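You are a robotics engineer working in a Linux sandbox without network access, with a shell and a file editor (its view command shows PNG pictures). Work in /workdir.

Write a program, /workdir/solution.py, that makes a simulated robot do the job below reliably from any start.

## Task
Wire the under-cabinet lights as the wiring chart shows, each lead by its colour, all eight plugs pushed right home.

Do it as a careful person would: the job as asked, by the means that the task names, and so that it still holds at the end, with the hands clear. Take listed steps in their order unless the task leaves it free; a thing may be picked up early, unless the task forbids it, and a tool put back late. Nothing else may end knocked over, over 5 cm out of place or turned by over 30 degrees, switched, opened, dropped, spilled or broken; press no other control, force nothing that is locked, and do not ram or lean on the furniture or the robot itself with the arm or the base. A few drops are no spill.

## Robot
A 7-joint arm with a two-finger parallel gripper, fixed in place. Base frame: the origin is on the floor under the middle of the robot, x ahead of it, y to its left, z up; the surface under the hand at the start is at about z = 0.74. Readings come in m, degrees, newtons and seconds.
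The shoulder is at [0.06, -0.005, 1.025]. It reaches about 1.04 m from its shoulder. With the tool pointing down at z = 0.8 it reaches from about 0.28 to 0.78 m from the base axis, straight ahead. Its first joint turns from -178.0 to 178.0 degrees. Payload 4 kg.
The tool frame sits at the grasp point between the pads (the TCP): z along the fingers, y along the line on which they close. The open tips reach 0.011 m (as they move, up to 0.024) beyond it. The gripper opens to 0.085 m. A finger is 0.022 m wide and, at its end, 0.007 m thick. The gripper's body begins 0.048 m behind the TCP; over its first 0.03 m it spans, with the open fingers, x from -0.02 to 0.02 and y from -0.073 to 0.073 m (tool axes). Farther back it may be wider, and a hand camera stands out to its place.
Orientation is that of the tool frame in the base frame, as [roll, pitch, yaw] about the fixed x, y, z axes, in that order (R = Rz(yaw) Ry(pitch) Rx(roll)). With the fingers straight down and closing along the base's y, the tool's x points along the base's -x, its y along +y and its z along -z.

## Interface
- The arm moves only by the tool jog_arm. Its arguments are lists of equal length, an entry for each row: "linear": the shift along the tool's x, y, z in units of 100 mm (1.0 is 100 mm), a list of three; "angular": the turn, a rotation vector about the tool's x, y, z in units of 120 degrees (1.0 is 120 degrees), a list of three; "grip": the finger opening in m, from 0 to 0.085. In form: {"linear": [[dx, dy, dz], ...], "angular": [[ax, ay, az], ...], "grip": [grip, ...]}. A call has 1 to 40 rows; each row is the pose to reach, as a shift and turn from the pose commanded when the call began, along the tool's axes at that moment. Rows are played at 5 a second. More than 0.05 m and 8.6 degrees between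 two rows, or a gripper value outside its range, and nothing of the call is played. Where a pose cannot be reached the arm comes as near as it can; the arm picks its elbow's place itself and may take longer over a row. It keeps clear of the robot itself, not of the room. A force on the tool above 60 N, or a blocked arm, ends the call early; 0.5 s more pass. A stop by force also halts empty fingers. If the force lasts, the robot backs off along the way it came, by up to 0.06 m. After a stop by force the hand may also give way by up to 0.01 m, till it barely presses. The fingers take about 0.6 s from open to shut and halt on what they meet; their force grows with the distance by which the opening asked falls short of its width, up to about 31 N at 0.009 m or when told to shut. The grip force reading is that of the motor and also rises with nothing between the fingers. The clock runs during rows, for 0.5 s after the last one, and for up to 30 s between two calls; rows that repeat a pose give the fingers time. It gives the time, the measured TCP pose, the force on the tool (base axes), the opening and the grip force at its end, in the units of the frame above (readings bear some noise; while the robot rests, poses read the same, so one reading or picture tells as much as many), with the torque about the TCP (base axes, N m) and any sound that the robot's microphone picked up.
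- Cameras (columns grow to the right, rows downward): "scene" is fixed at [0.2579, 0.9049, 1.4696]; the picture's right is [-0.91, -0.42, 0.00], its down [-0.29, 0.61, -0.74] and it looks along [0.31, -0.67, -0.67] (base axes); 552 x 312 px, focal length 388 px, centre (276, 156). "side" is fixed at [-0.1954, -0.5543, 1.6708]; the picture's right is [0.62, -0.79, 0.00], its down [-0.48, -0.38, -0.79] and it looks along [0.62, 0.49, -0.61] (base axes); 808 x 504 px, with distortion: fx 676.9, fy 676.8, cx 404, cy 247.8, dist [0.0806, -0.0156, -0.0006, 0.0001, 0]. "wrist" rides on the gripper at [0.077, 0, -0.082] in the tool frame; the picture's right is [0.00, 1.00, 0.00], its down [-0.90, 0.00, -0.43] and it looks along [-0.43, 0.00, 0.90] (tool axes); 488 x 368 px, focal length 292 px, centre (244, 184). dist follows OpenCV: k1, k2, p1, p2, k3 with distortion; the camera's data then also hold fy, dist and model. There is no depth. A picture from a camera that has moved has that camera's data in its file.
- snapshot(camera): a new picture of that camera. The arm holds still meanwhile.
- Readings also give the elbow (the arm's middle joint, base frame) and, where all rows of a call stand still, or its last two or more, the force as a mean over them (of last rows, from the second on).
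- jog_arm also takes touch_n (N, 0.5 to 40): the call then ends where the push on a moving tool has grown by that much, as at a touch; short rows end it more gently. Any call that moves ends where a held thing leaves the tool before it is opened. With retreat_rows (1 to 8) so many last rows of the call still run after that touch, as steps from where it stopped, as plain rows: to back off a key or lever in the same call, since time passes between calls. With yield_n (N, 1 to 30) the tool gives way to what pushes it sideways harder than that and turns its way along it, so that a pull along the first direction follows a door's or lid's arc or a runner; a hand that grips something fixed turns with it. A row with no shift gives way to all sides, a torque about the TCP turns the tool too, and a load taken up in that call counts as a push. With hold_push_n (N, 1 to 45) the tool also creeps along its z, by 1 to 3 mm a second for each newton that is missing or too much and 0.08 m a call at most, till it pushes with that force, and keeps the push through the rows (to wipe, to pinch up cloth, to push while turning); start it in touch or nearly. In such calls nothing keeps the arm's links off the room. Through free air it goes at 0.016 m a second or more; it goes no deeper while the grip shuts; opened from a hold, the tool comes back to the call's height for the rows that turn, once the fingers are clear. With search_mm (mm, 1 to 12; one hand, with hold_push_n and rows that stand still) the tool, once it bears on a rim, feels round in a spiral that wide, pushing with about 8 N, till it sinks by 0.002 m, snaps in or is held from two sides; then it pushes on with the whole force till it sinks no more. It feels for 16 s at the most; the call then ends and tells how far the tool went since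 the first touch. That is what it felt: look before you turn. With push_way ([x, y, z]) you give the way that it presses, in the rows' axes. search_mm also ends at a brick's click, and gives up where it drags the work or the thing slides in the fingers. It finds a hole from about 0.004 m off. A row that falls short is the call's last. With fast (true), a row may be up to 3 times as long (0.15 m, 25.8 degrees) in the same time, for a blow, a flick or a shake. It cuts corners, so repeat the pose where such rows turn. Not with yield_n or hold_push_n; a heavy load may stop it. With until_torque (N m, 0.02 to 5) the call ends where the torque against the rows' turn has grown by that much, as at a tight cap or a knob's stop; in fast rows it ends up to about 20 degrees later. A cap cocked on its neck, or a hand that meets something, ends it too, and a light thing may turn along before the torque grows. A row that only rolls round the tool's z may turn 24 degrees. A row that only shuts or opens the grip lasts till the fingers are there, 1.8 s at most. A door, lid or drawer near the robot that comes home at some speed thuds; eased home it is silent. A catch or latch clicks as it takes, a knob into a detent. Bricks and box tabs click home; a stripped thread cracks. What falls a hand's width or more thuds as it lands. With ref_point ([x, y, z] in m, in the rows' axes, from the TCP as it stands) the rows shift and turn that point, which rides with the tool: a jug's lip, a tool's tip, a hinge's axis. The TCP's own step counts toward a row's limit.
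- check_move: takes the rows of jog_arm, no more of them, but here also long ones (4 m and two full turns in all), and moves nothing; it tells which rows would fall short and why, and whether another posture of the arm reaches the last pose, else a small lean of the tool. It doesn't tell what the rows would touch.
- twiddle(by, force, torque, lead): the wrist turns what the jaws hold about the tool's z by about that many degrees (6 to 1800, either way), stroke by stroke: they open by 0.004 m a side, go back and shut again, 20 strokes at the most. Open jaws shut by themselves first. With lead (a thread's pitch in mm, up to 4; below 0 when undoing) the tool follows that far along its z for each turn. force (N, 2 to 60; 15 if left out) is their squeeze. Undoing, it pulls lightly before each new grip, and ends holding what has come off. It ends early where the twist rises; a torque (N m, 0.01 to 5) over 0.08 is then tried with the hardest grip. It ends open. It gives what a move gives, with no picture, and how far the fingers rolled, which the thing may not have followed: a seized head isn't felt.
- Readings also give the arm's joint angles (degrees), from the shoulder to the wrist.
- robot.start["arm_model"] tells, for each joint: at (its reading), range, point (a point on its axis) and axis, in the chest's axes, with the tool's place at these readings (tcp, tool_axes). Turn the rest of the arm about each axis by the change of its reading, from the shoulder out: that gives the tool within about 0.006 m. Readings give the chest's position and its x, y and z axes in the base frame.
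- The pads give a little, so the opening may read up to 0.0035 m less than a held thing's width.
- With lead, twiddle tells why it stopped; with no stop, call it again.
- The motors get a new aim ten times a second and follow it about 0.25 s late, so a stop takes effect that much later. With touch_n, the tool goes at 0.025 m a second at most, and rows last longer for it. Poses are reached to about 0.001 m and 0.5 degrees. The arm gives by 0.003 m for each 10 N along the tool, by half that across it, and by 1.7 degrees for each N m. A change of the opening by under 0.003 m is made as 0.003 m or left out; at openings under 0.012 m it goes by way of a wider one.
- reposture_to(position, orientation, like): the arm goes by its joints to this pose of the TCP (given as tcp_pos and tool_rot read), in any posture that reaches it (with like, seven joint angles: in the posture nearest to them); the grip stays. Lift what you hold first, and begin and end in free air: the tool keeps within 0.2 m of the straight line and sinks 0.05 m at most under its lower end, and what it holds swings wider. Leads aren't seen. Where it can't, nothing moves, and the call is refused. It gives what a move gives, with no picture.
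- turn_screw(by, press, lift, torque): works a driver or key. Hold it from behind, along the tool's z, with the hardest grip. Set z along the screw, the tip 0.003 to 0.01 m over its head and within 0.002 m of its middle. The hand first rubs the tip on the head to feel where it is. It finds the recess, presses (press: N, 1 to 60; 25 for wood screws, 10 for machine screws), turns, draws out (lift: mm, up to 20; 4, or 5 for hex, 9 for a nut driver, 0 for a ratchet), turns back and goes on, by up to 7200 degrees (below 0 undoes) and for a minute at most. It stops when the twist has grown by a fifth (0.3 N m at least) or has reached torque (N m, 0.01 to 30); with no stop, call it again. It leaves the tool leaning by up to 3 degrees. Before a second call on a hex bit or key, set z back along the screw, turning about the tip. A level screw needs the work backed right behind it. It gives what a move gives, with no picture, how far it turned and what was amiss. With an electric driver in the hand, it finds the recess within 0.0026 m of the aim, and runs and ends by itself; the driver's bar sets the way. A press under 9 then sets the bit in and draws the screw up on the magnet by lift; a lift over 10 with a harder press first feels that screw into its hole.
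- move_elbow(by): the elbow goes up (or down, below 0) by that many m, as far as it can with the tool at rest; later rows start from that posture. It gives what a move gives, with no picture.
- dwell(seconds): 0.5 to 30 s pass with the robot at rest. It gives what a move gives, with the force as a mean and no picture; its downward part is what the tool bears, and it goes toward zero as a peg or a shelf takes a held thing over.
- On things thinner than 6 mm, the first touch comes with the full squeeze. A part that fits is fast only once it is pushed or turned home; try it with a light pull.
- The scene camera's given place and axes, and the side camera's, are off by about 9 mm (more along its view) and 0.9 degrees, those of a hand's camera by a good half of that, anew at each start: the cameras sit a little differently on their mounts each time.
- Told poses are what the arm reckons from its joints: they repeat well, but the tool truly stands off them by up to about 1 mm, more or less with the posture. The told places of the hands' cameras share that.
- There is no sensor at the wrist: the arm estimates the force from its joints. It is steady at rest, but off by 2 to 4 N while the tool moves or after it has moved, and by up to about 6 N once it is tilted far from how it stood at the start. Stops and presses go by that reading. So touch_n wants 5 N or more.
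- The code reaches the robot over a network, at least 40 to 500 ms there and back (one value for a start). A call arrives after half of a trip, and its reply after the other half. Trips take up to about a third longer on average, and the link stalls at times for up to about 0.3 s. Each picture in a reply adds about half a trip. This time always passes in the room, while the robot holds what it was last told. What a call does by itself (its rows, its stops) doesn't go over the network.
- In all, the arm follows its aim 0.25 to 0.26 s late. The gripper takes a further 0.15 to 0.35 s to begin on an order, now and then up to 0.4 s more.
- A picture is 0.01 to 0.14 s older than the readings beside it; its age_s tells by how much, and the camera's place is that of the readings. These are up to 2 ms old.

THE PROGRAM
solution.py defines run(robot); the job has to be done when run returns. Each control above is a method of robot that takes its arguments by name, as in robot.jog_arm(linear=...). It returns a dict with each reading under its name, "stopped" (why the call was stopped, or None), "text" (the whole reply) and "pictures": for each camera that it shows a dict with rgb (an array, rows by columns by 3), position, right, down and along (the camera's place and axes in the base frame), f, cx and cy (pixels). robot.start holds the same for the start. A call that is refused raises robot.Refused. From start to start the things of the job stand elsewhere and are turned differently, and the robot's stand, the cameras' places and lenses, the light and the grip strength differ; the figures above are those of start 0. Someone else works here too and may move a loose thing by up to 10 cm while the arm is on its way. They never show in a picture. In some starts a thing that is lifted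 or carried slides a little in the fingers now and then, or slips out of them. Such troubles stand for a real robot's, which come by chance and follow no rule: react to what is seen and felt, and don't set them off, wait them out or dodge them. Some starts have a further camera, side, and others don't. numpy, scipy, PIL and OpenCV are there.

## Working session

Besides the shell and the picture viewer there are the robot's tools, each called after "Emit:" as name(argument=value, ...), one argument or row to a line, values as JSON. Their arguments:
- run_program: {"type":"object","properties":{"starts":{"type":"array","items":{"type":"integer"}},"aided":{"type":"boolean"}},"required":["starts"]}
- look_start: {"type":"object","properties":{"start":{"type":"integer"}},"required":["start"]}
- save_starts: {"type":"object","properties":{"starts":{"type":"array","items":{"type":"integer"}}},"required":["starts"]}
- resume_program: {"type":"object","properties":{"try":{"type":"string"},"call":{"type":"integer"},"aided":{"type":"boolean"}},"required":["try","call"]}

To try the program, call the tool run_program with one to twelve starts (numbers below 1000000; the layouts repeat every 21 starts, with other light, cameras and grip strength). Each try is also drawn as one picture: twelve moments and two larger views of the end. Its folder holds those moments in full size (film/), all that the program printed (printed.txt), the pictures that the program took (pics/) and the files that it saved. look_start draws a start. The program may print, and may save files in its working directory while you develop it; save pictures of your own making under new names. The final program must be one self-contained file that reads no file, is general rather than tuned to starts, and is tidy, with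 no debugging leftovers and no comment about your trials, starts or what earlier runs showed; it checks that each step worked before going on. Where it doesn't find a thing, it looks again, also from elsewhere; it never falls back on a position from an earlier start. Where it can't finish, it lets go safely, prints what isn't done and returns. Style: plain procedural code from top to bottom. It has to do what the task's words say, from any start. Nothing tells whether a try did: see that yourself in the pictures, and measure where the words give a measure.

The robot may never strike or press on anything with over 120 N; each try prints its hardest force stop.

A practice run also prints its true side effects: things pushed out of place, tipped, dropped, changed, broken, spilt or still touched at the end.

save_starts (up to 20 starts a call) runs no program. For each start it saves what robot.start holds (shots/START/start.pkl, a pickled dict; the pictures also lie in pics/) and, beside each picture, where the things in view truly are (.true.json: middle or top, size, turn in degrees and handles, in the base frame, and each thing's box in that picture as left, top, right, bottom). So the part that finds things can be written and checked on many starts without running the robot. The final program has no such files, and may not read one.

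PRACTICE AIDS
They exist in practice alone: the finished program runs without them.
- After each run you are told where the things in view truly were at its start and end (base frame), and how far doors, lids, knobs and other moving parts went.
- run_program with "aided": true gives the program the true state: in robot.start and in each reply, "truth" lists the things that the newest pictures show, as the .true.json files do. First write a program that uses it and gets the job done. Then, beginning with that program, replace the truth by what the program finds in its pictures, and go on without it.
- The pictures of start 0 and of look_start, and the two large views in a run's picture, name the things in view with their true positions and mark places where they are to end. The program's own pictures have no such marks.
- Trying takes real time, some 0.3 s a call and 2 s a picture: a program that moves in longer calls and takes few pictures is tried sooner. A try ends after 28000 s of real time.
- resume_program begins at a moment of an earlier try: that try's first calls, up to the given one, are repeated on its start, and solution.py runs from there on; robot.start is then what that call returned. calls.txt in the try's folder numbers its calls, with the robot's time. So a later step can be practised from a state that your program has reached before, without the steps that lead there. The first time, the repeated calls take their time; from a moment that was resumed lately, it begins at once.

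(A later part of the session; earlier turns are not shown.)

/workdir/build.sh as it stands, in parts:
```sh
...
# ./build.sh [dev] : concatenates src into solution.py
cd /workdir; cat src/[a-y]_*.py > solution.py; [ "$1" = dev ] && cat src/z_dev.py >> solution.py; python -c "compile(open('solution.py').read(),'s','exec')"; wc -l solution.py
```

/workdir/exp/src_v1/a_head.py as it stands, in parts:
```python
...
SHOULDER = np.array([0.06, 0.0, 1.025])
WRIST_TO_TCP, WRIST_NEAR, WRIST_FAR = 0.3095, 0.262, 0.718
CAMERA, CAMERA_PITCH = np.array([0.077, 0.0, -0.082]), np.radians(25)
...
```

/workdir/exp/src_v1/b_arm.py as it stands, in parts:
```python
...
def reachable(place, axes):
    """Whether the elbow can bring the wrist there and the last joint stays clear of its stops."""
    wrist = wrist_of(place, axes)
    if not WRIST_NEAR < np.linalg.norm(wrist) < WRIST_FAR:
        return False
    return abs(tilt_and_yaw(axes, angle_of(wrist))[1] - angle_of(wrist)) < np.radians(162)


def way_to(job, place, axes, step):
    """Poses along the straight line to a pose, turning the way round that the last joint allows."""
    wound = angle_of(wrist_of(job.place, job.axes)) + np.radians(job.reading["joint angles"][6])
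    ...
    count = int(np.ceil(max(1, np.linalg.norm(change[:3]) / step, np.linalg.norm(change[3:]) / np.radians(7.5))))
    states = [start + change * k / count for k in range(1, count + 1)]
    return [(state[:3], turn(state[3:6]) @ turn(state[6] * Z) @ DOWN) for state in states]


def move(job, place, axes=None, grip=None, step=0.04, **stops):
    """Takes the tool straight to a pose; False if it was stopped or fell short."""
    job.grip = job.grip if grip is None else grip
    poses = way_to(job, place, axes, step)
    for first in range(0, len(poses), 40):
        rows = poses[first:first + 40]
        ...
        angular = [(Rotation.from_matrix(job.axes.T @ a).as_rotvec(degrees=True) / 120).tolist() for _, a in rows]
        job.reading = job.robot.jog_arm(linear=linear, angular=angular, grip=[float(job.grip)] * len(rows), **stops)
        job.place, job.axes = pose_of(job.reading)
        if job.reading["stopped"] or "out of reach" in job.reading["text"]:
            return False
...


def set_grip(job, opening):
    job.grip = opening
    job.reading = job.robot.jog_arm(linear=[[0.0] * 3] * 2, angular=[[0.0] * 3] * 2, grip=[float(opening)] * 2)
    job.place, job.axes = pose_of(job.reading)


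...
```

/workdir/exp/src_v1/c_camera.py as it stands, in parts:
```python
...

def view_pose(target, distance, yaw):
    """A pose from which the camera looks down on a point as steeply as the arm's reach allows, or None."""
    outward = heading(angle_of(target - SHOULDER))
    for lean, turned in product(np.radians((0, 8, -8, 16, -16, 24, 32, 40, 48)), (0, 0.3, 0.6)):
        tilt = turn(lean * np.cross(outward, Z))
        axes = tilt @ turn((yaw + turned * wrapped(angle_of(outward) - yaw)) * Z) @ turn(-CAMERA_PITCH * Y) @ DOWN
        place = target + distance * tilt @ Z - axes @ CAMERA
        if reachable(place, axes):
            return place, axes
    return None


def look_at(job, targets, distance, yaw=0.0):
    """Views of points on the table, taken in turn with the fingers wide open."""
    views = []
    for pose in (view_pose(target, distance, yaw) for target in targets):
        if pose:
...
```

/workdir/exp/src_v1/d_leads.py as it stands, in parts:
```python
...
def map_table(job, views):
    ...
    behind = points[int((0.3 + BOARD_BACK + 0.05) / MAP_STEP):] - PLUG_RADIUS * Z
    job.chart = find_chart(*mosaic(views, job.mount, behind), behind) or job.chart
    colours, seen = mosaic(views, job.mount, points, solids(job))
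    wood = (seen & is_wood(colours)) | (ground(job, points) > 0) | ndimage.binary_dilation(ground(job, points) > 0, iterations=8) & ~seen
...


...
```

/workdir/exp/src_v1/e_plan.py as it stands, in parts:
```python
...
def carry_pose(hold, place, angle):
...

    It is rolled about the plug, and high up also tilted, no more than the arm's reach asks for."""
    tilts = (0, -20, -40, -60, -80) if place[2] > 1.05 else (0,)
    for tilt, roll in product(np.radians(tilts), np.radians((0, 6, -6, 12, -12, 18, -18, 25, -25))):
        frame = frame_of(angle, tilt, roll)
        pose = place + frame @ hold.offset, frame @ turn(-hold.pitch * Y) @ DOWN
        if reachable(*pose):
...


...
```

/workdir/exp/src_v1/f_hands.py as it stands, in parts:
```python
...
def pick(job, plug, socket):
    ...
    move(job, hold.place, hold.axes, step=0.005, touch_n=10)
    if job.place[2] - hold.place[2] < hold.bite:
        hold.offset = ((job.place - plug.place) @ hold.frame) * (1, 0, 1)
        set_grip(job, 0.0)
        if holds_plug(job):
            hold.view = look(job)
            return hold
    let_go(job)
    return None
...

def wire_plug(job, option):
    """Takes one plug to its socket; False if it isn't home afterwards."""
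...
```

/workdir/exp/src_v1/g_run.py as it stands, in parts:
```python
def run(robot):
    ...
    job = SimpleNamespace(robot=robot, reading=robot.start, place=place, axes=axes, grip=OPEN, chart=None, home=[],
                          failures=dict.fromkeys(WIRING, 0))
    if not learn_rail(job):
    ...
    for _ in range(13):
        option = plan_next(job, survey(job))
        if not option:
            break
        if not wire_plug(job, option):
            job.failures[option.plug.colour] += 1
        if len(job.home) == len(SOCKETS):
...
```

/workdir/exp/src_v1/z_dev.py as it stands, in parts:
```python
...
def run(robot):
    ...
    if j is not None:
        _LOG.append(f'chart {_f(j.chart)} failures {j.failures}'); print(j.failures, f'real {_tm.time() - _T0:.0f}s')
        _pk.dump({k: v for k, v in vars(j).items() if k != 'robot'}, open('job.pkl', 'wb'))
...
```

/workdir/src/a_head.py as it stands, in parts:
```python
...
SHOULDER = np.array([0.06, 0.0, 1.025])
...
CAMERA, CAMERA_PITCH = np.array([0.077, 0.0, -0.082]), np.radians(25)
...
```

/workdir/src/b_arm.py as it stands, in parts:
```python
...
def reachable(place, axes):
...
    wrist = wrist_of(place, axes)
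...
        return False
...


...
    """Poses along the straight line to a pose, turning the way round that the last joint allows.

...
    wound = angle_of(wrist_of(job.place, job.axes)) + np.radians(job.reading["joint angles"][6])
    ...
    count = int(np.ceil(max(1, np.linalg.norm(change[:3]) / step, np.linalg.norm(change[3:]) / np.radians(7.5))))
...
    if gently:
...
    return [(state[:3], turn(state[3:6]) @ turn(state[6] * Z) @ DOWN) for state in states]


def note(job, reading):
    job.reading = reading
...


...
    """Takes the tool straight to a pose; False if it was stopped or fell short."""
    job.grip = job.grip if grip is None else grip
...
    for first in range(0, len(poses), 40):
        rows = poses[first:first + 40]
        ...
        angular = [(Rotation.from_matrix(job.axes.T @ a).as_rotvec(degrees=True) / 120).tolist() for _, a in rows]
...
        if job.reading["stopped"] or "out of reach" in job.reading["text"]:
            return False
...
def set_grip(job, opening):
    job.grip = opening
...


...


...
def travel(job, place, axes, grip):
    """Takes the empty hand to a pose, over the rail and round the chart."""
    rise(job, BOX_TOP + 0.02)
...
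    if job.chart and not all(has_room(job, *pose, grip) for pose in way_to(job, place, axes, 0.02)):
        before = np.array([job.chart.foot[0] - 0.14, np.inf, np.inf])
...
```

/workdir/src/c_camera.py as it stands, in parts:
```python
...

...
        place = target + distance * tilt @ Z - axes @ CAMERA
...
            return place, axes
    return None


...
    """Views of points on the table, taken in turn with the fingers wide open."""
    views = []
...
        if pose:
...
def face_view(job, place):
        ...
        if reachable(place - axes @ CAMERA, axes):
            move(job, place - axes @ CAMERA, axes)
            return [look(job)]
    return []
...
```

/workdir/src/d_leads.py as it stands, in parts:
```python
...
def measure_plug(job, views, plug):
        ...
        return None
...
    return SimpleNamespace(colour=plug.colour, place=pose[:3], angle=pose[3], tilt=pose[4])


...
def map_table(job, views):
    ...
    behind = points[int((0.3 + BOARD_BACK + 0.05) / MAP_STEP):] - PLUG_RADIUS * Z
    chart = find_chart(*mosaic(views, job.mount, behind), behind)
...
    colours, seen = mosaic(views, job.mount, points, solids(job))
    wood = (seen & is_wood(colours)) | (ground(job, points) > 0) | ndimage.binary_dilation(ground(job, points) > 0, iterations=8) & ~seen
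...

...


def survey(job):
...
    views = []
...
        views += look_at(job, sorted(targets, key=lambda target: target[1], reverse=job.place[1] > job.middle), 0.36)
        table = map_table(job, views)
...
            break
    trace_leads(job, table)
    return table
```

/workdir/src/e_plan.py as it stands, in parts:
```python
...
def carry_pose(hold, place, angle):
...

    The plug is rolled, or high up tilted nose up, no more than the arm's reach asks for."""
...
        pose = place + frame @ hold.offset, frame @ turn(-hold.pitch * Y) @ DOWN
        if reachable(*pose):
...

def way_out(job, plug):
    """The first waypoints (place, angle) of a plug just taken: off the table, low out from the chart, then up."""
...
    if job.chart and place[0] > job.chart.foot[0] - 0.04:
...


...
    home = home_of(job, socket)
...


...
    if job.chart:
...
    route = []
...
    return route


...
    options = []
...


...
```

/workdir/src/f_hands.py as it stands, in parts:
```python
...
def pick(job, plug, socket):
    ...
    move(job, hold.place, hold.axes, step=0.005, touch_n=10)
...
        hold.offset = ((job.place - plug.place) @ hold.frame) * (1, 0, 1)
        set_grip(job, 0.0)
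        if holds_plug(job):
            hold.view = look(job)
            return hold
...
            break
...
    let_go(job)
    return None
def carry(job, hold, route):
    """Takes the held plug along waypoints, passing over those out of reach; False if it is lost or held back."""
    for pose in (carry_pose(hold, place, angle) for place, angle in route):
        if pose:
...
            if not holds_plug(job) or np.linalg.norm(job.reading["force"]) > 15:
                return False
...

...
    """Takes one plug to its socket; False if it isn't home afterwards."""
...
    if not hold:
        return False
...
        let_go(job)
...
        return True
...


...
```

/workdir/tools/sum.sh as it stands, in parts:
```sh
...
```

View /workdir/v/a.png

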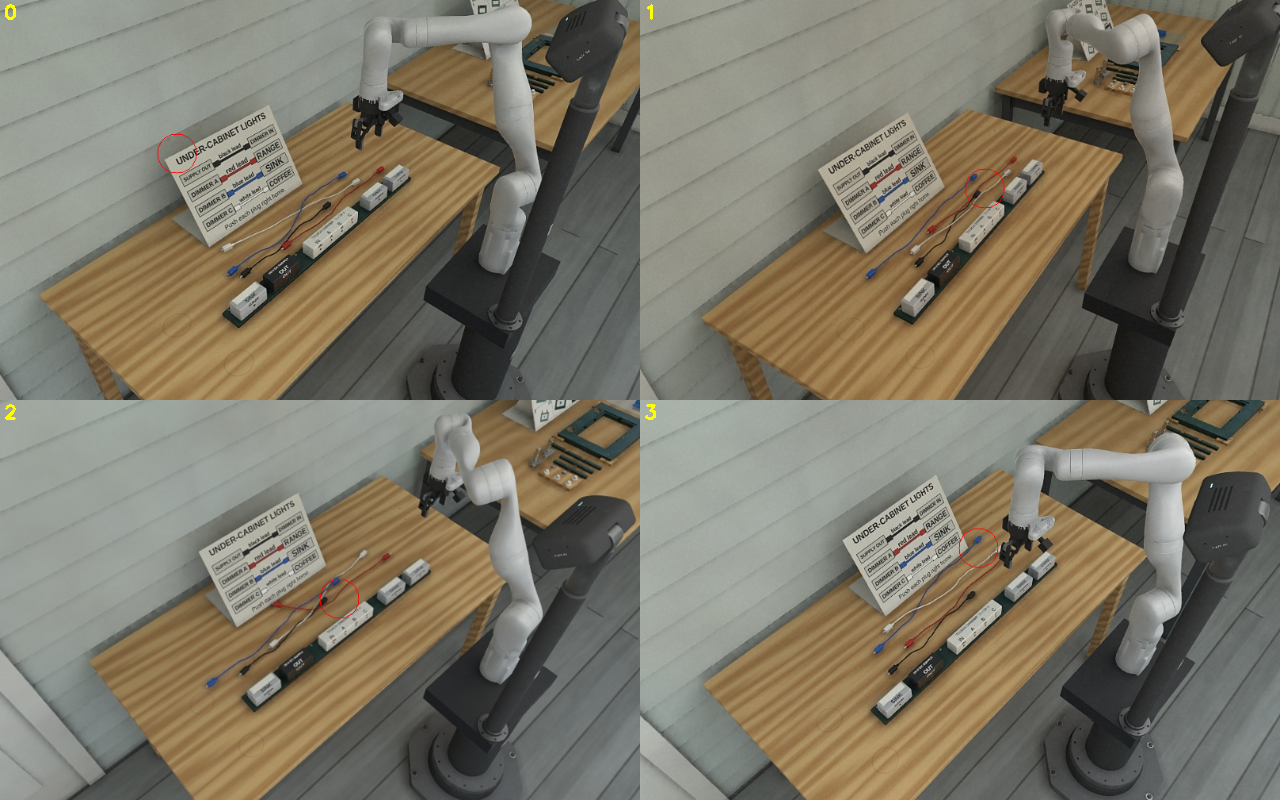

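```bash
cd /workdir
python3 - <<'E'
import re
def sub(f,a,b,n=1):
    s=open(f).read(); assert s.count(a)>=1,(f,a); open(f,'w').write(s.replace(a,b) if n==0 else s.replace(a,b,n))
sub('src/a_head.py','WRIST_TO_TCP, WRIST_NEAR, WRIST_FAR = 0.3095, 0.262, 0.718','UPPER_ARM, FOREARM, WRIST_TO_TCP, WRIST_NEAR, WRIST_FAR = 0.4208, 0.3143, 0.3095, 0.262, 0.718')
sub('src/b_arm.py','''    """Whether the elbow can bring the wrist there and the last joint stays clear of its stops."""
    wrist = wrist_of(place, axes)
    if not WRIST_NEAR < np.linalg.norm(wrist) < WRIST_FAR:
        return False
    return abs(tilt_and_yaw(axes, angle_of(wrist))[1] - angle_of(wrist)) < np.radians(162)
''','''    """Whether the raised elbow can bring the wrist there, with the last two joints clear of their stops."""
    wrist = wrist_of(place, axes)
    span, bearing = np.linalg.norm(wrist), angle_of(wrist)
    if not WRIST_NEAR < span < WRIST_FAR:
        return False
    slope = np.arcsin(wrist[2] / span) - np.arccos((span ** 2 + FOREARM ** 2 - UPPER_ARM ** 2) / (2 * span * FOREARM))
    bend = np.arccos((np.cos(slope) * heading(bearing) + np.sin(slope) * Z) @ axes[:, 2])
    return bend < np.radians(108) and abs(tilt_and_yaw(axes, bearing)[1] - bearing) < np.radians(162)
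''')
sub('src/b_arm.py','''def way_to(job, place, axes, step):
    """Poses along the straight line to a pose, turning the way round that the last joint allows."""''','''def way_to(job, place, axes, step, gently=False):
    """Poses along the straight line to a pose, turning the way round that the last joint allows.

    A gentle way starts and ends slowly and takes long enough not to set a hanging lead swinging."""''')
sub('src/b_arm.py','''    states = [start + change * k / count for k in range(1, count + 1)]
''','''    shares = np.linspace(0, 1, count + 1)
    if gently:
        shares = (1 - np.cos(np.linspace(0, np.pi, max(int(1.6 * count), 20) + 2))) / 2
    states = start + np.outer(shares[1:], change)
''')
sub('src/b_arm.py','''def move(job, place, axes=None, grip=None, step=0.04, **stops):''','''def note(job, reading):
    job.reading = reading
    job.place, job.axes = pose_of(reading)


def move(job, place, axes=None, grip=None, step=0.04, gently=False, **stops):''')
sub('src/b_arm.py','poses = way_to(job, place, axes, step)\n','poses = way_to(job, place, axes, step, gently)\n')
sub('src/b_arm.py','''        job.reading = job.robot.jog_arm(linear=linear, angular=angular, grip=[float(job.grip)] * len(rows), **stops)
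        job.place, job.axes = pose_of(job.reading)
''','''        note(job, job.robot.jog_arm(linear=linear, angular=angular, grip=[float(job.grip)] * len(rows), **stops))
''')
sub('src/b_arm.py','''    job.reading = job.robot.jog_arm(linear=[[0.0] * 3] * 2, angular=[[0.0] * 3] * 2, grip=[float(opening)] * 2)
    job.place, job.axes = pose_of(job.reading)
''','''    note(job, job.robot.jog_arm(linear=[[0.0] * 3] * 2, angular=[[0.0] * 3] * 2, grip=[float(opening)] * 2))


def raise_elbow(job):
    """Brings the elbow back up once it has wandered to one side."""
    if abs(job.reading["joint angles"][2]) > 25:
        note(job, job.robot.move_elbow(by=0.3))
''')
sub('src/b_arm.py','''    rise(job, BOX_TOP + 0.02)
    if job.chart and''','''    rise(job, BOX_TOP + 0.02)
    raise_elbow(job)
    if job.chart and''')
# views
sub('src/c_camera.py','''def view_pose(target, distance, yaw):
    """A pose from which the camera looks down on a point as steeply as the arm's reach allows, or None."""
    outward = heading(angle_of(target - SHOULDER))
    for lean, turned in product(np.radians((0, 8, -8, 16, -16, 24, 32, 40, 48)), (0, 0.3, 0.6)):
        tilt = turn(lean * np.cross(outward, Z))
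        axes = tilt @ turn((yaw + turned * wrapped(angle_of(outward) - yaw)) * Z) @ turn(-CAMERA_PITCH * Y) @ DOWN
        place = target + distance * tilt @ Z - axes @ CAMERA
        if reachable(place, axes):
            return place, axes
    return None


def look_at(job, targets, distance, yaw=0.0):
    """Views of points on the table, taken in turn with the fingers wide open."""
    views = []
    for pose in (view_pose(target, distance, yaw) for target in targets):''','''def view_pose(target, distance):
    """A pose from which the camera looks down on a point as steeply as the arm can with its wrist well out, or None."""
    outward = angle_of(target - SHOULDER)
    for lean, turned in product(np.radians((0, 8, -8, 16, -16, 24, -24, 32, 40, 48)), (0, 0.3, 0.6)):
        tilt = turn(lean * np.cross(heading(outward), Z))
        axes = tilt @ turn(turned * outward * Z) @ turn(-CAMERA_PITCH * Y) @ DOWN
        place = target + distance * tilt @ Z - axes @ CAMERA
        if reachable(place, axes) and np.linalg.norm(wrist_of(place, axes)[:2]) > 0.3:
            return place, axes
    return None


def look_at(job, targets, distance):
    """Views of points on the table, taken in turn with the fingers wide open."""
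    views = []
    for pose in (view_pose(target, distance) for target in targets):''')
sub('src/c_camera.py','''            move(job, place - axes @ CAMERA, axes)
            return [look(job)]''','''            move(job, place - axes @ CAMERA, axes)
            return [look(job)]''')
# plug height
sub('src/d_leads.py','''    return SimpleNamespace(colour=plug.colour, place=pose[:3], angle=pose[3], tilt=pose[4])
''','''    resting = LYING + PLUG_HALF * abs(np.sin(pose[4]))
    pose[2] = resting if pose[2] < resting + 0.0035 else pose[2] - 0.0015
    return SimpleNamespace(colour=plug.colour, place=pose[:3], angle=pose[3], tilt=pose[4])
''')
s=open('src/d_leads.py').read()
s=s[:s.index('def survey(job):')]+'''def begun(job):
    return [colour for colour in WIRING if len(free_sockets(job, colour)) == 1]


def survey(job):
    """Maps the table, in ever wider rounds till the loose plug of a begun lead, or else every loose plug, is found."""
    rounds = [[(-0.12, y) for y in (-0.36, 0.0, 0.36)], [(0.15, y) for y in (-0.34, 0.0, 0.34)],
              [(0.26, 0.5), (0.12, 0.17), (0.12, -0.17), (0.26, -0.5)], [(-0.05, y) for y in (-0.54, -0.18, 0.18, 0.54)]]
    rounds = [[np.array([job.face + x, job.middle + y, TABLE]) for x, y in spots] for spots in rounds]
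    views = []
    for targets in [[job.spot]] * len(begun(job)[:1]) + rounds:
        views += look_at(job, sorted(targets, key=lambda target: target[1], reverse=job.place[1] > job.middle), 0.36)
        table = map_table(job, views)
        if all(len(table.plugs[colour]) == len(free_sockets(job, colour)) for colour in begun(job) or WIRING):
            break
    trace_leads(job, table)
    return table
'''
s=s.replace('''    job.chart = find_chart(*mosaic(views, job.mount, behind), behind) or job.chart
''','''    chart = find_chart(*mosaic(views, job.mount, behind), behind)
    if chart and (not job.chart or chart.half > job.chart.half - 0.02):
        job.chart = chart
''')
open('src/d_leads.py','w').write(s)

s=open('src/e_plan.py').read()
s=s.replace('''    tilts = (0, -20, -40, -60, -80) if place[2] > 1.05 else (0,)
    for tilt, roll in product(np.radians(tilts), np.radians((0, 6, -6, 12, -12, 18, -18, 25, -25))):
        frame = frame_of(angle, tilt, roll)
''','''    high = place[2] > 1.05
    for lean in np.radians((30, 45, 60, 75, 90) if high else (0, 6, -6, 12, -12, 18, -18, 25, -25)):
        frame = frame_of(angle, -lean, 0.0) if high else frame_of(angle, 0.0, lean)
''').replace('It is rolled about the plug, and high up also tilted, no more than the arm\'s reach asks for.','The plug is rolled, or high up tilted nose up, no more than the arm\'s reach asks for.')
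s=s[:s.index('def way_out(job, plug):')]+'''def way_out(job, plug):
    """The first waypoints (place, angle) of a plug just taken: off the table, low out from the chart, then up."""
    place, route = plug.place + 0.02 * Z, []
    if job.chart and place[0] > job.chart.foot[0] - 0.04:
        route = [(place, plug.angle), (np.array([job.chart.foot[0] - 0.08, place[1], place[2]]), plug.angle)]
    return route + [(np.r_[(route[-1][0] if route else place)[:2], CARRIED], plug.angle)]


def way_in(job, socket, behind):
    """The last waypoints before a socket, with the cord trailing towards a place."""
    home = home_of(job, socket)
    side = 1 if behind[1] > home[1] else -1
    return [(np.array([job.face - 0.1, home[1] + 0.02 * side, CARRIED]), -side * np.radians(30)), (home - 0.025 * X + 0.045 * Z, 0.0)]


def way_over(job, colour, far, spot):
    """Waypoints that peel a lead up till it hangs over its far plug, and set that plug down on a spot."""
    away = (far - SHOULDER) * (1, 1, 0)
    start = far - away * max(1 - 0.72 / np.linalg.norm(away), 0)
    if job.chart:
        start[0] = min(start[0], job.chart.foot[0] - 0.04)
    touching = TABLE + LEAD_LENGTH[colour]
    route = []
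    for place, height in ((start, touching - 0.05), (start, touching + 0.1), (spot, touching + 0.1), (spot, touching + 0.02)):
        outward = angle_of(place - SHOULDER)
        route.append((np.r_[place[:2], height] + 0.03 * heading(outward), outward))
    return route


def clear_spot(job, table, colour):
    """The socket to fill first, and the clearest spot before the rail that is a slack lead's length from it."""
    taken = ndimage.gaussian_filter(np.maximum(np.max(list(table.cords.values()), axis=0), 0.3 * ~table.seen), 0.025 / MAP_STEP)
    options = []
    for (socket, other), ahead, slack, side in product(permutations(WIRING[colour]), (0.11, 0.14), (0.11, 0.15, 0.19, 0.23), (1, -1)):
        spot = np.array([job.face - ahead, job.sockets[socket][1] + side * (LEAD_LENGTH[colour] - slack), LYING])
        reach = np.linalg.norm((spot - SHOULDER)[:2])
        cost = 30 * taken[cell_of(table, spot)] + 2 * slack + abs(spot[1] - job.sockets[other][1])
        options.append((cost + 10 * max(reach - 0.66, 0.34 - reach, 0), socket, spot))
    return min(options, key=lambda option: option[0])[1:]


def plan_lead(job, table, plug, far):
    """The step for a lead's first plug: its far plug is laid before the rail on the way, unless it lies there already."""
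    socket = min(WIRING[plug.colour], key=lambda name: 0 if far is None else abs(job.sockets[name][1] - far.place[1]))
    if far and far.place[0] < job.face - 0.06 and np.linalg.norm(far.place - job.sockets[socket]) < LEAD_LENGTH[plug.colour] - 0.08:
        spot, over = far.place, []
    else:
        socket, spot = clear_spot(job, table, plug.colour)
        over = way_over(job, plug.colour, far.place if far else np.array([job.face + 0.1, plug.place[1], LYING]), spot)
    return SimpleNamespace(plug=plug, socket=socket, spot=spot, route=way_out(job, plug) + over + way_in(job, socket, spot))


def failures_at(job, plug):
    return sum(colour == plug.colour and np.linalg.norm(place - plug.place) < 0.05 for colour, place in job.failures)


def plan_next(job, table):
    """The next step: a begun lead is finished, or taken out again if its loose plug can't be had; else the topmost lead is begun."""
    for colour in begun(job):
        socket, far = free_sockets(job, colour)[0], next(iter(table.plugs[colour]), None)
        if far and failures_at(job, far) < 2 and plan_hold(job, far, socket):
            return SimpleNamespace(plug=far, socket=socket, spot=far.place, route=way_out(job, far) + way_in(job, socket, anchor_of(job, colour)))
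        seat = next(name for name in WIRING[colour] if name != socket)
        step = plan_lead(job, table, SimpleNamespace(colour=colour, place=home_of(job, seat) - 0.03 * X, angle=0.0, tilt=0.0), None)
        return SimpleNamespace(seat=seat, **vars(step))
    options = []
    for colour, plugs in table.plugs.items():
        for plug, far in permutations((plugs + [None, None])[:2]):
            step = plug and plan_lead(job, table, plug, far)
            hold = step and plan_hold(job, plug, step.socket)
            if hold:
                cost = hold.cost + 5 * clutter(table, plug.place, plug.angle, colour) + 2 * failures_at(job, plug) + 3 * (far is None)
                options.append((cost + np.sum(5.0 - 3.0 * plug.crossings) + 4 * (np.mean([end.place[0] for end in plugs]) - job.face), step))
    return min(options, key=lambda option: option[0])[1] if options else None
'''
open('src/e_plan.py','w').write(s)

sub('src/f_hands.py','''    if job.place[2] - hold.place[2] < hold.bite:
        hold.offset = ((job.place - plug.place) @ hold.frame) * (1, 0, 1)
        set_grip(job, 0.0)
        if holds_plug(job):
            hold.view = look(job)
            return hold
''','''    while job.place[2] - hold.place[2] < hold.bite:
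        hold.offset = ((job.place - plug.place) @ hold.frame) * (1, 0, 1)
        set_grip(job, 0.0)
        if holds_plug(job):
            hold.view = look(job)
            return hold
        if job.reading["opening"] < 0.011:
            break
        set_grip(job, hold.opening + 0.003)
        move(job, job.place + 0.003 * Z)
''')
sub('src/f_hands.py','''    for pose in (carry_pose(hold, place, angle) for place, angle in route):
        if pose:
            move(job, *pose, step=0.03)
''','''    for pose in (carry_pose(hold, place, angle) for place, angle in route):
        if pose:
            move(job, *pose, gently=min(job.place[2], pose[0][2]) > 1.05 and np.linalg.norm((pose[0] - job.place)[:2]) > 0.1)
            if job.place[2] > 1.05: _scene(job)
            if job.place[2] < 1.05:
                raise_elbow(job)
''')
s=open('src/f_hands.py').read()
s=s[:s.index('def wire_plug(job, option):')]+'''def wire_plug(job, step):
    """Takes one plug to its socket; False if it isn't home afterwards."""
    hold = pick(job, step.plug, step.socket)
    if not hold:
        return False
    job.spot = step.spot
    if carry(job, hold, step.route) and push_home(job, hold, step.socket):
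        let_go(job)
        job.home.append(step.socket)
        return True
    if holds_plug(job):
        put_down(job, hold, np.array([job.face - 0.11, job.sockets[step.socket][1], LYING]), 0.0)
    else:
        let_go(job)
    return False


'''+s[s.index('def check_sockets'):]
open('src/f_hands.py','w').write(s)
sub('src/g_run.py','failures=dict.fromkeys(WIRING, 0))','failures=[], spot=None)')
sub('src/g_run.py','''        option = plan_next(job, survey(job))
        if not option:
            break
        if not wire_plug(job, option):
            job.failures[option.plug.colour] += 1''','''        step = plan_next(job, survey(job))
        if not step or hasattr(step, "seat"):
            break
        if not wire_plug(job, step):
            job.failures.append((step.plug.colour, step.plug.place))''')
sub('src/z_dev.py','''def _wrap(name, show):''','''def _scene(job):
    r = job.robot.r.snapshot(camera='scene'); job.robot.n += 1
    _PICS.append(({k: v for k, v in job.reading.items() if k not in ('pictures', 'arm_model')}, {'pictures': {k: dict(p, rgb=np.array(p['rgb'])) for k, p in r['pictures'].items()}, 'truth': r.get('truth')}, job.robot.n))
    _LOG.append(f'  scene pic {len(_PICS) - 1} tcp {_f(job.place)} ' + ' '.join(f"{t['name'][:3]}{_f(np.array(t['centre']))}" for t in r.get('truth') or [] if 'plug' in t['name'] and t['centre'][2] > 0.78))
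def _wrap(name, show):''')
sub('src/z_dev.py',"failures {j.failures}'); print(j.failures,","failures {_f(j.failures)}'); print([c for c, _ in j.failures],")
E
cat > tools/t6.py <<'E'
exec(open('tools/lib.py').read())
import time
for s in SURV:
    V=survey_views(s); m,S,n=measure_rail(V[:12],*find_board(V[:3])); job=SimpleNamespace(mount=m,sockets=S,home=[],chart=None,failures=[]); job.face,job.middle,_=np.mean(list(S.values()),0)
    T=map_table(job,V[:3]); trace_leads(job,T); T.seen[:140]=True; t=time.time(); st=plan_next(job,T); t=time.time()-t
    h=plan_hold(job,st.plug,st.socket); out=[]; prev=(h.place,h.axes)
    for p,a in st.route:
        q=carry_pose(h,p,a)
        if not q: out.append('X'); continue
        j=SimpleNamespace(place=prev[0],axes=prev[1],reading={'joint angles':[0]*6+[np.degrees(wrapped(tilt_and_yaw(prev[1],0)[1]-angle_of(wrist_of(*prev))))]})
        W=way_to(j,*q,0.03); prev=q
        out.append(f"{np.degrees(np.arccos(-q[1][2,2])):.0f}/{np.linalg.norm(wrist_of(*q)[:2]):.2f}"+'!'*sum(not reachable(*w) for w in W)+'#'*sum(not has_room(job,*w,0.015) for w in W))
    print(s,st.plug.colour,st.plug.place[:2],st.socket,st.spot[:2],f'{t:.1f}s',' '.join(out))
E
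python3 tools/t6.py
```

```text
0 black [0.64 0.22] OUT [0.38 0.15] 0.2s 8/0.63 38/0.55 38/0.55 38/0.18 38/0.18 8/0.50 8/0.56
1 white [ 0.73 -0.14] C [ 0.33 -0.24] 0.2s 8/0.68 8/0.61 8/0.61 38/0.55 68/0.44 38/0.19 38/0.19 8/0.30 8/0.36
3 red [ 0.61 -0.12] RANGE [ 0.38 -0.47] 0.1s 8/0.56 38/0.50 53/0.44 38/0.39 38/0.39 8/0.34 8/0.38
7 black [0.58 0.17] OUT [0.33 0.25] 0.2s 8/0.57 38/0.55 38/0.55 38/0.19 38/0.19 8/0.55 8/0.62
8 red [ 0.66 -0.05] RANGE [0.33 0.47] 0.2s 8/0.60 38/0.51 53/0.45 38/0.37 38/0.37 8/0.29 8/0.33
10 white [ 0.57 -0.23] C [ 0.33 -0.24] 0.2s 8/0.54 38/0.41 53/0.35 38/0.19 38/0.19 8/0.30 8/0.36
13 red [ 0.63 -0.1 ] RANGE [0.33 0.42] 0.2s 8/0.58 38/0.55 53/0.49 38/0.33 38/0.33 8/0.28 8/0.32
15 red [0.63 0.2 ] RANGE [0.38 0.2 ] 0.1s 8/0.58 38/0.46 53/0.40 38/0.20 38/0.20 8/0.32 8/0.38
17 black [0.6  0.45] IN [0.33 0.5 ] 0.1s 8/0.68 38/0.33 38/0.33 38/0.40 38/0.40 8/0.38 8/0.39
18 red [0.63 0.  ] RANGE [ 0.38 -0.37] 0.1s 8/0.57 38/0.55 53/0.49 38/0.31 38/0.31 8/0.32 8/0.37
20 white [0.68 0.34] C [ 0.38 -0.34] 0.1s 8/0.68 38/0.43 53/0.37 38/0.29 38/0.29 8/0.32 8/0.38
```

```bash
cd /workdir; ./build.sh dev; python3 -c "import ast;ast.parse(open('solution.py').read())"
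```

```text
946 solution.py
```

Emit:
run_program(
  starts=[10],
  aided=true,
)

```text
start 10: the program ran to its end; ended at 566 s after 397 calls; force stops 0; side effects: none; picture: runs/011_start10/film.png
truly, at the start (base frame, m): black lead middle [0.656, 0.307, 0.744]; black plug middle [0.709, 0.492, 0.747], turned 156.0 degrees; black plug middle [0.602, 0.122, 0.748], turned -107.0 degrees; red lead middle [0.616, 0.22, 0.743]; red plug middle [0.63, 0.472, 0.747], turned -103.0 degrees; red plug middle [0.603, -0.032, 0.747], turned -114.0 degrees; blue lead middle [0.726, 0.311, 0.743]; blue plug middle [0.773, 0.6, 0.747], turned -95.0 degrees; blue plug middle [0.678, 0.023, 0.747], turned -125.0 degrees; white lead middle [0.568, 0.041, 0.743]; white plug middle [0.562, 0.304, 0.747], turned -84.0 degrees; white plug middle [0.574, -0.222, 0.747], turned -79.0 degrees
truly, at the end (base frame, m): black lead middle [0.367, 0.408, 0.761]; black plug middle [0.454, 0.328, 0.774], turned 47.0 degrees; black plug middle [0.454, 0.475, 0.775], turned 32.0 degrees; red lead middle [0.345, 0.186, 0.76]; red plug middle [0.454, 0.025, 0.774], turned 1.0 degrees; red plug middle [0.454, 0.276, 0.775], turned -3.0 degrees; blue lead middle [0.335, 0.412, 0.752]; blue plug middle [0.455, 0.605, 0.774], turned -90.0 degrees; blue plug middle [0.454, 0.224, 0.773], turned 173.0 degrees; white lead middle [0.332, 0.034, 0.755]; white plug middle [0.455, 0.172, 0.774], turned -90.0 degrees; white plug middle [0.454, -0.105, 0.774], turned -23.0 degrees
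All eight plugs are home.
['black'] real 969s
```

```bash
cd /workdir; tools/sum.sh runs/011_start10 | cut -c1-190
```

```text
< plan_next {(0.5711,-0.2223,0.7475) angle=4.608 white } socket=COFFEE spot=(0.3591,0.2274,0.7475) 
  true white plug [0.574, -0.222, 0.747] tilt 90 yaw -79.0 [0.74, 0.755] in hand (-0.0085,-0.0028,0.099)
< measure_plug {white place=(0.5738,-0.2221,0.7479) angle=4.732 tilt=-0.026}
  true white plug [0.574, -0.222, 0.748] tilt 90 yaw 128.0 [0.74, 0.755] in hand (0.0024,0,0.0184)
< pick {pitch=0.140 opening=0.026 offset=(-0.0054,0,0.0178) bite=0.005 cost=0.000}
  scene pic 22 tcp (0.5767,0.3148,1.224) whi(0.588,0.322,1.211)
  scene pic 23 tcp (0.5724,0.3132,1.372) whi(0.53,0.279,0.848) whi(0.586,0.322,1.362)
  scene pic 24 tcp (0.3723,0.2379,1.375) whi(0.329,0.202,0.856) whi(0.383,0.246,1.362)
  scene pic 25 tcp (0.372,0.237,1.296) whi(0.382,0.246,1.282)
  true white plug [0.433, -0.106, 0.775] tilt 89 yaw -4.0 [0.767, 0.783] in hand (0.003,0,0.0186)
< push home
< plan_next {(0.3011,0.1937,0.7475) angle=0.838 white } socket=C spot=(0.3011,0.1937,0.7475) 
  true white plug [0.304, 0.194, 0.748] tilt 92 yaw -46.0 [0.74, 0.756] in hand (-0.0064,0.002,0.0979)
< measure_plug {white place=(0.3037,0.1938,0.7478) angle=0.764 tilt=-0.021}
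  true white plug [0.304, 0.194, 0.748] tilt 92 yaw -46.0 [0.74, 0.756] in hand (0.0027,-0.0004,0.0179)
< pick {pitch=0.035 opening=0.026 offset=(-0.0029,0,0.018) bite=0.006 cost=0.105}
  true white plug [0.433, 0.173, 0.776] tilt 90 yaw -89.0 [0.768, 0.783] in hand (0.0026,-0.001,0.0178)
< push home
< plan_next {(0.6771,0.0217,0.7475) angle=4.608 blue } socket=B spot=(0.3591,0.5786,0.7475) 
  true blue plug [0.678, 0.023, 0.747] tilt 90 yaw -125.0 [0.74, 0.755] in hand (-0.0099,-0.0003,0.0976)
< measure_plug {blue place=(0.6778,0.0226,0.7476) angle=4.545 tilt=-0.005}
  true blue plug [0.678, 0.023, 0.748] tilt 90 yaw -145.0 [0.74, 0.755] in hand (0.0016,0,0.0188)
< pick {pitch=0.140 opening=0.026 offset=(-0.0047,0,0.0186) bite=0.005 cost=0.000}
  scene pic 41 tcp (0.6193,0.4712,1.286) blu(0.632,0.483,1.277)
  scene pic 42 tcp (0.6211,0.4709,1.431) blu(0.574,0.429,0.846) blu(0.635,0.484,1.426)
  scene pic 43 tcp (0.3639,0.5895,1.431) blu(0.31,0.534,0.848) blu(0.372,0.606,1.426)
  scene pic 44 tcp (0.3651,0.59,1.355) blu(0.372,0.605,1.346)
  true blue plug [0.434, 0.224, 0.775] tilt 94 yaw -178.0 [0.766, 0.785] in hand (0.0022,-0.0006,0.0198)
< push home
< plan_next {(0.3331,0.5637,0.7475) angle=2.094 blue } socket=SINK spot=(0.3331,0.5637,0.7475) 
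  true blue plug [0.335, 0.562, 0.747] tilt 90 yaw 32.0 [0.74, 0.755] in hand (-0.0122,0.0006,0.0977)
< measure_plug {blue place=(0.3358,0.562,0.7476) angle=2.113 tilt=0.006}
  true blue plug [0.335, 0.563, 0.748] tilt 90 yaw 30.0 [0.74, 0.755] in hand (0.0041,-0.0006,0.0189)
< pick {pitch=0.140 opening=0.026 offset=(-0.0054,0,0.0188) bite=0.005 cost=0.000}
  true blue plug [0.434, 0.605, 0.776] tilt 90 yaw -90.0 [0.768, 0.783] in hand (0.0029,-0.0004,0.02)
< push home
< plan_next {(0.6011,0.1197,0.7475) angle=4.398 black } socket=IN spot=(0.3591,0.4828,0.7475) 
  true white plug [0.455, 0.172, 0.774] tilt 89 yaw -90.0 [0.766, 0.783] in hand (0.014,0.0648,0.07)
  true black plug [0.602, 0.122, 0.748] tilt 89 yaw -108.0 [0.74, 0.756] in hand (-0.011,-0.0003,0.0974)
< measure_plug {black place=(0.6029,0.1223,0.7476) angle=4.403 tilt=-0.004}
  true black plug [0.603, 0.122, 0.749] tilt 89 yaw -102.0 [0.741, 0.757] in hand (0.0021,0.0006,0.02)
< pick {pitch=0.140 opening=0.026 offset=(-0.0048,0,0.0192) bite=0.005 cost=0.000}
  scene pic 60 tcp (0.5722,0.3795,1.077) bla(0.581,0.386,1.059)
  scene pic 61 tcp (0.5356,0.4007,1.093) bla(0.545,0.409,1.076)
  scene pic 62 tcp (0.522,0.3944,1.077) bla(0.531,0.402,1.06)
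< push None
> put_down
< plan_next {(0.6011,-0.0323,0.7475) angle=4.608 red } socket=A spot=(0.3591,0.0006,0.7475) 
  true red plug [0.603, -0.031, 0.747] tilt 90 yaw -124.0 [0.74, 0.755] in hand (-0.0096,-0.0015,0.0987)
< measure_plug {red place=(0.6018,-0.031,0.7476) angle=4.695 tilt=0.008}
  true red plug [0.602, -0.031, 0.748] tilt 90 yaw -79.0 [0.74, 0.755] in hand (0.0022,0.0002,0.0188)
< pick {pitch=0.140 opening=0.026 offset=(-0.0052,0,0.0185) bite=0.005 cost=0.000}
  scene pic 81 tcp (0.6198,0.3372,1.121) red(0.629,0.343,1.104)
  scene pic 82 tcp (0.6205,0.3398,1.127) red(0.63,0.346,1.111)
  scene pic 83 tcp (0.3744,0.0014,1.359) red(0.311,-0.005,0.858) red(0.389,0.002,1.345)
  scene pic 84 tcp (0.3752,0.0007,1.279) red(0.39,0.001,1.265)
  true red plug [0.434, 0.276, 0.775] tilt 93 yaw -179.0 [0.766, 0.784] in hand (0.0026,0,0.0196)
< push home
< plan_next {(0.3351,0.0037,0.7475) angle=5.864 red } socket=RANGE spot=(0.3351,0.0037,0.7475) 
  true red plug [0.336, 0.004, 0.748] tilt 90 yaw 153.0 [0.74, 0.755] in hand (0.0007,-0.001,0.0972)
< measure_plug {red place=(0.3351,0.0038,0.7477) angle=5.803 tilt=0.017}
  true red plug [0.336, 0.004, 0.748] tilt 90 yaw 156.0 [0.74, 0.755] in hand (0.0024,-0.0003,0.0167)
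< pick {pitch=0.035 opening=0.026 offset=(-0.0024,0,0.0168) bite=0.007 cost=0.105}
  true red plug [0.434, 0.025, 0.775] tilt 90 yaw -1.0 [0.767, 0.783] in hand (0.0023,-0.0005,0.0168)
< push home
< plan_next {(0.5711,0.2757,0.7475) angle=5.027 black } socket=IN spot=(0.3591,0.2317,0.7475) 
  true red plug [0.454, 0.276, 0.774] tilt 91 yaw -177.0 [0.766, 0.782] in hand (-0.0234,0.0161,0.0697)
  true black plug [0.571, 0.277, 0.747] tilt 90 yaw 4.0 [0.74, 0.755] in hand (-0.0088,-0.0073,0.1)
< measure_plug {black place=(0.5719,0.2772,0.7477) angle=5.130 tilt=-0.011}
  true black plug [0.572, 0.278, 0.748] tilt 90 yaw 26.0 [0.74, 0.757] in hand (0.002,-0.0004,0.02)
< pick {pitch=0.140 opening=0.026 offset=(-0.0055,0,0.0199) bite=0.003 cost=0.120}
  true black plug [0.434, 0.327, 0.775] tilt 90 yaw 72.0 [0.767, 0.783] in hand (0.0022,0,0.0198)
< push home
< plan_next {(0.3411,0.2337,0.7475) angle=4.817 black } socket=OUT spot=(0.3411,0.2337,0.7475) 
  true red plug [0.454, 0.276, 0.774] tilt 91 yaw -177.0 [0.766, 0.782] in hand (-0.0139,-0.0257,0.0674)
  true black plug [0.341, 0.235, 0.748] tilt 88 yaw -86.0 [0.74, 0.756] in hand (-0.0095,-0.001,0.0976)
< measure_plug {black place=(0.3422,0.2348,0.7482) angle=4.721 tilt=-0.046}
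  true black plug [0.345, 0.232, 0.748] tilt 90 yaw 1.0 [0.74, 0.755] in hand (0.0049,0.0007,0.0226)
< pick {pitch=0.140 opening=0.026 offset=(-0.0048,0,0.0207) bite=0.005 cost=0.000}
  true black plug [0.438, 0.474, 0.774] tilt 88 yaw 33.0 [0.765, 0.783] in hand (0.005,-0.0004,0.0227)
< push home
> check_sockets 
chart {foot=(0.7587,0.2247,0.74) half=0.205} failures [[black (0.6011,0.1197,0.7475)]]
```

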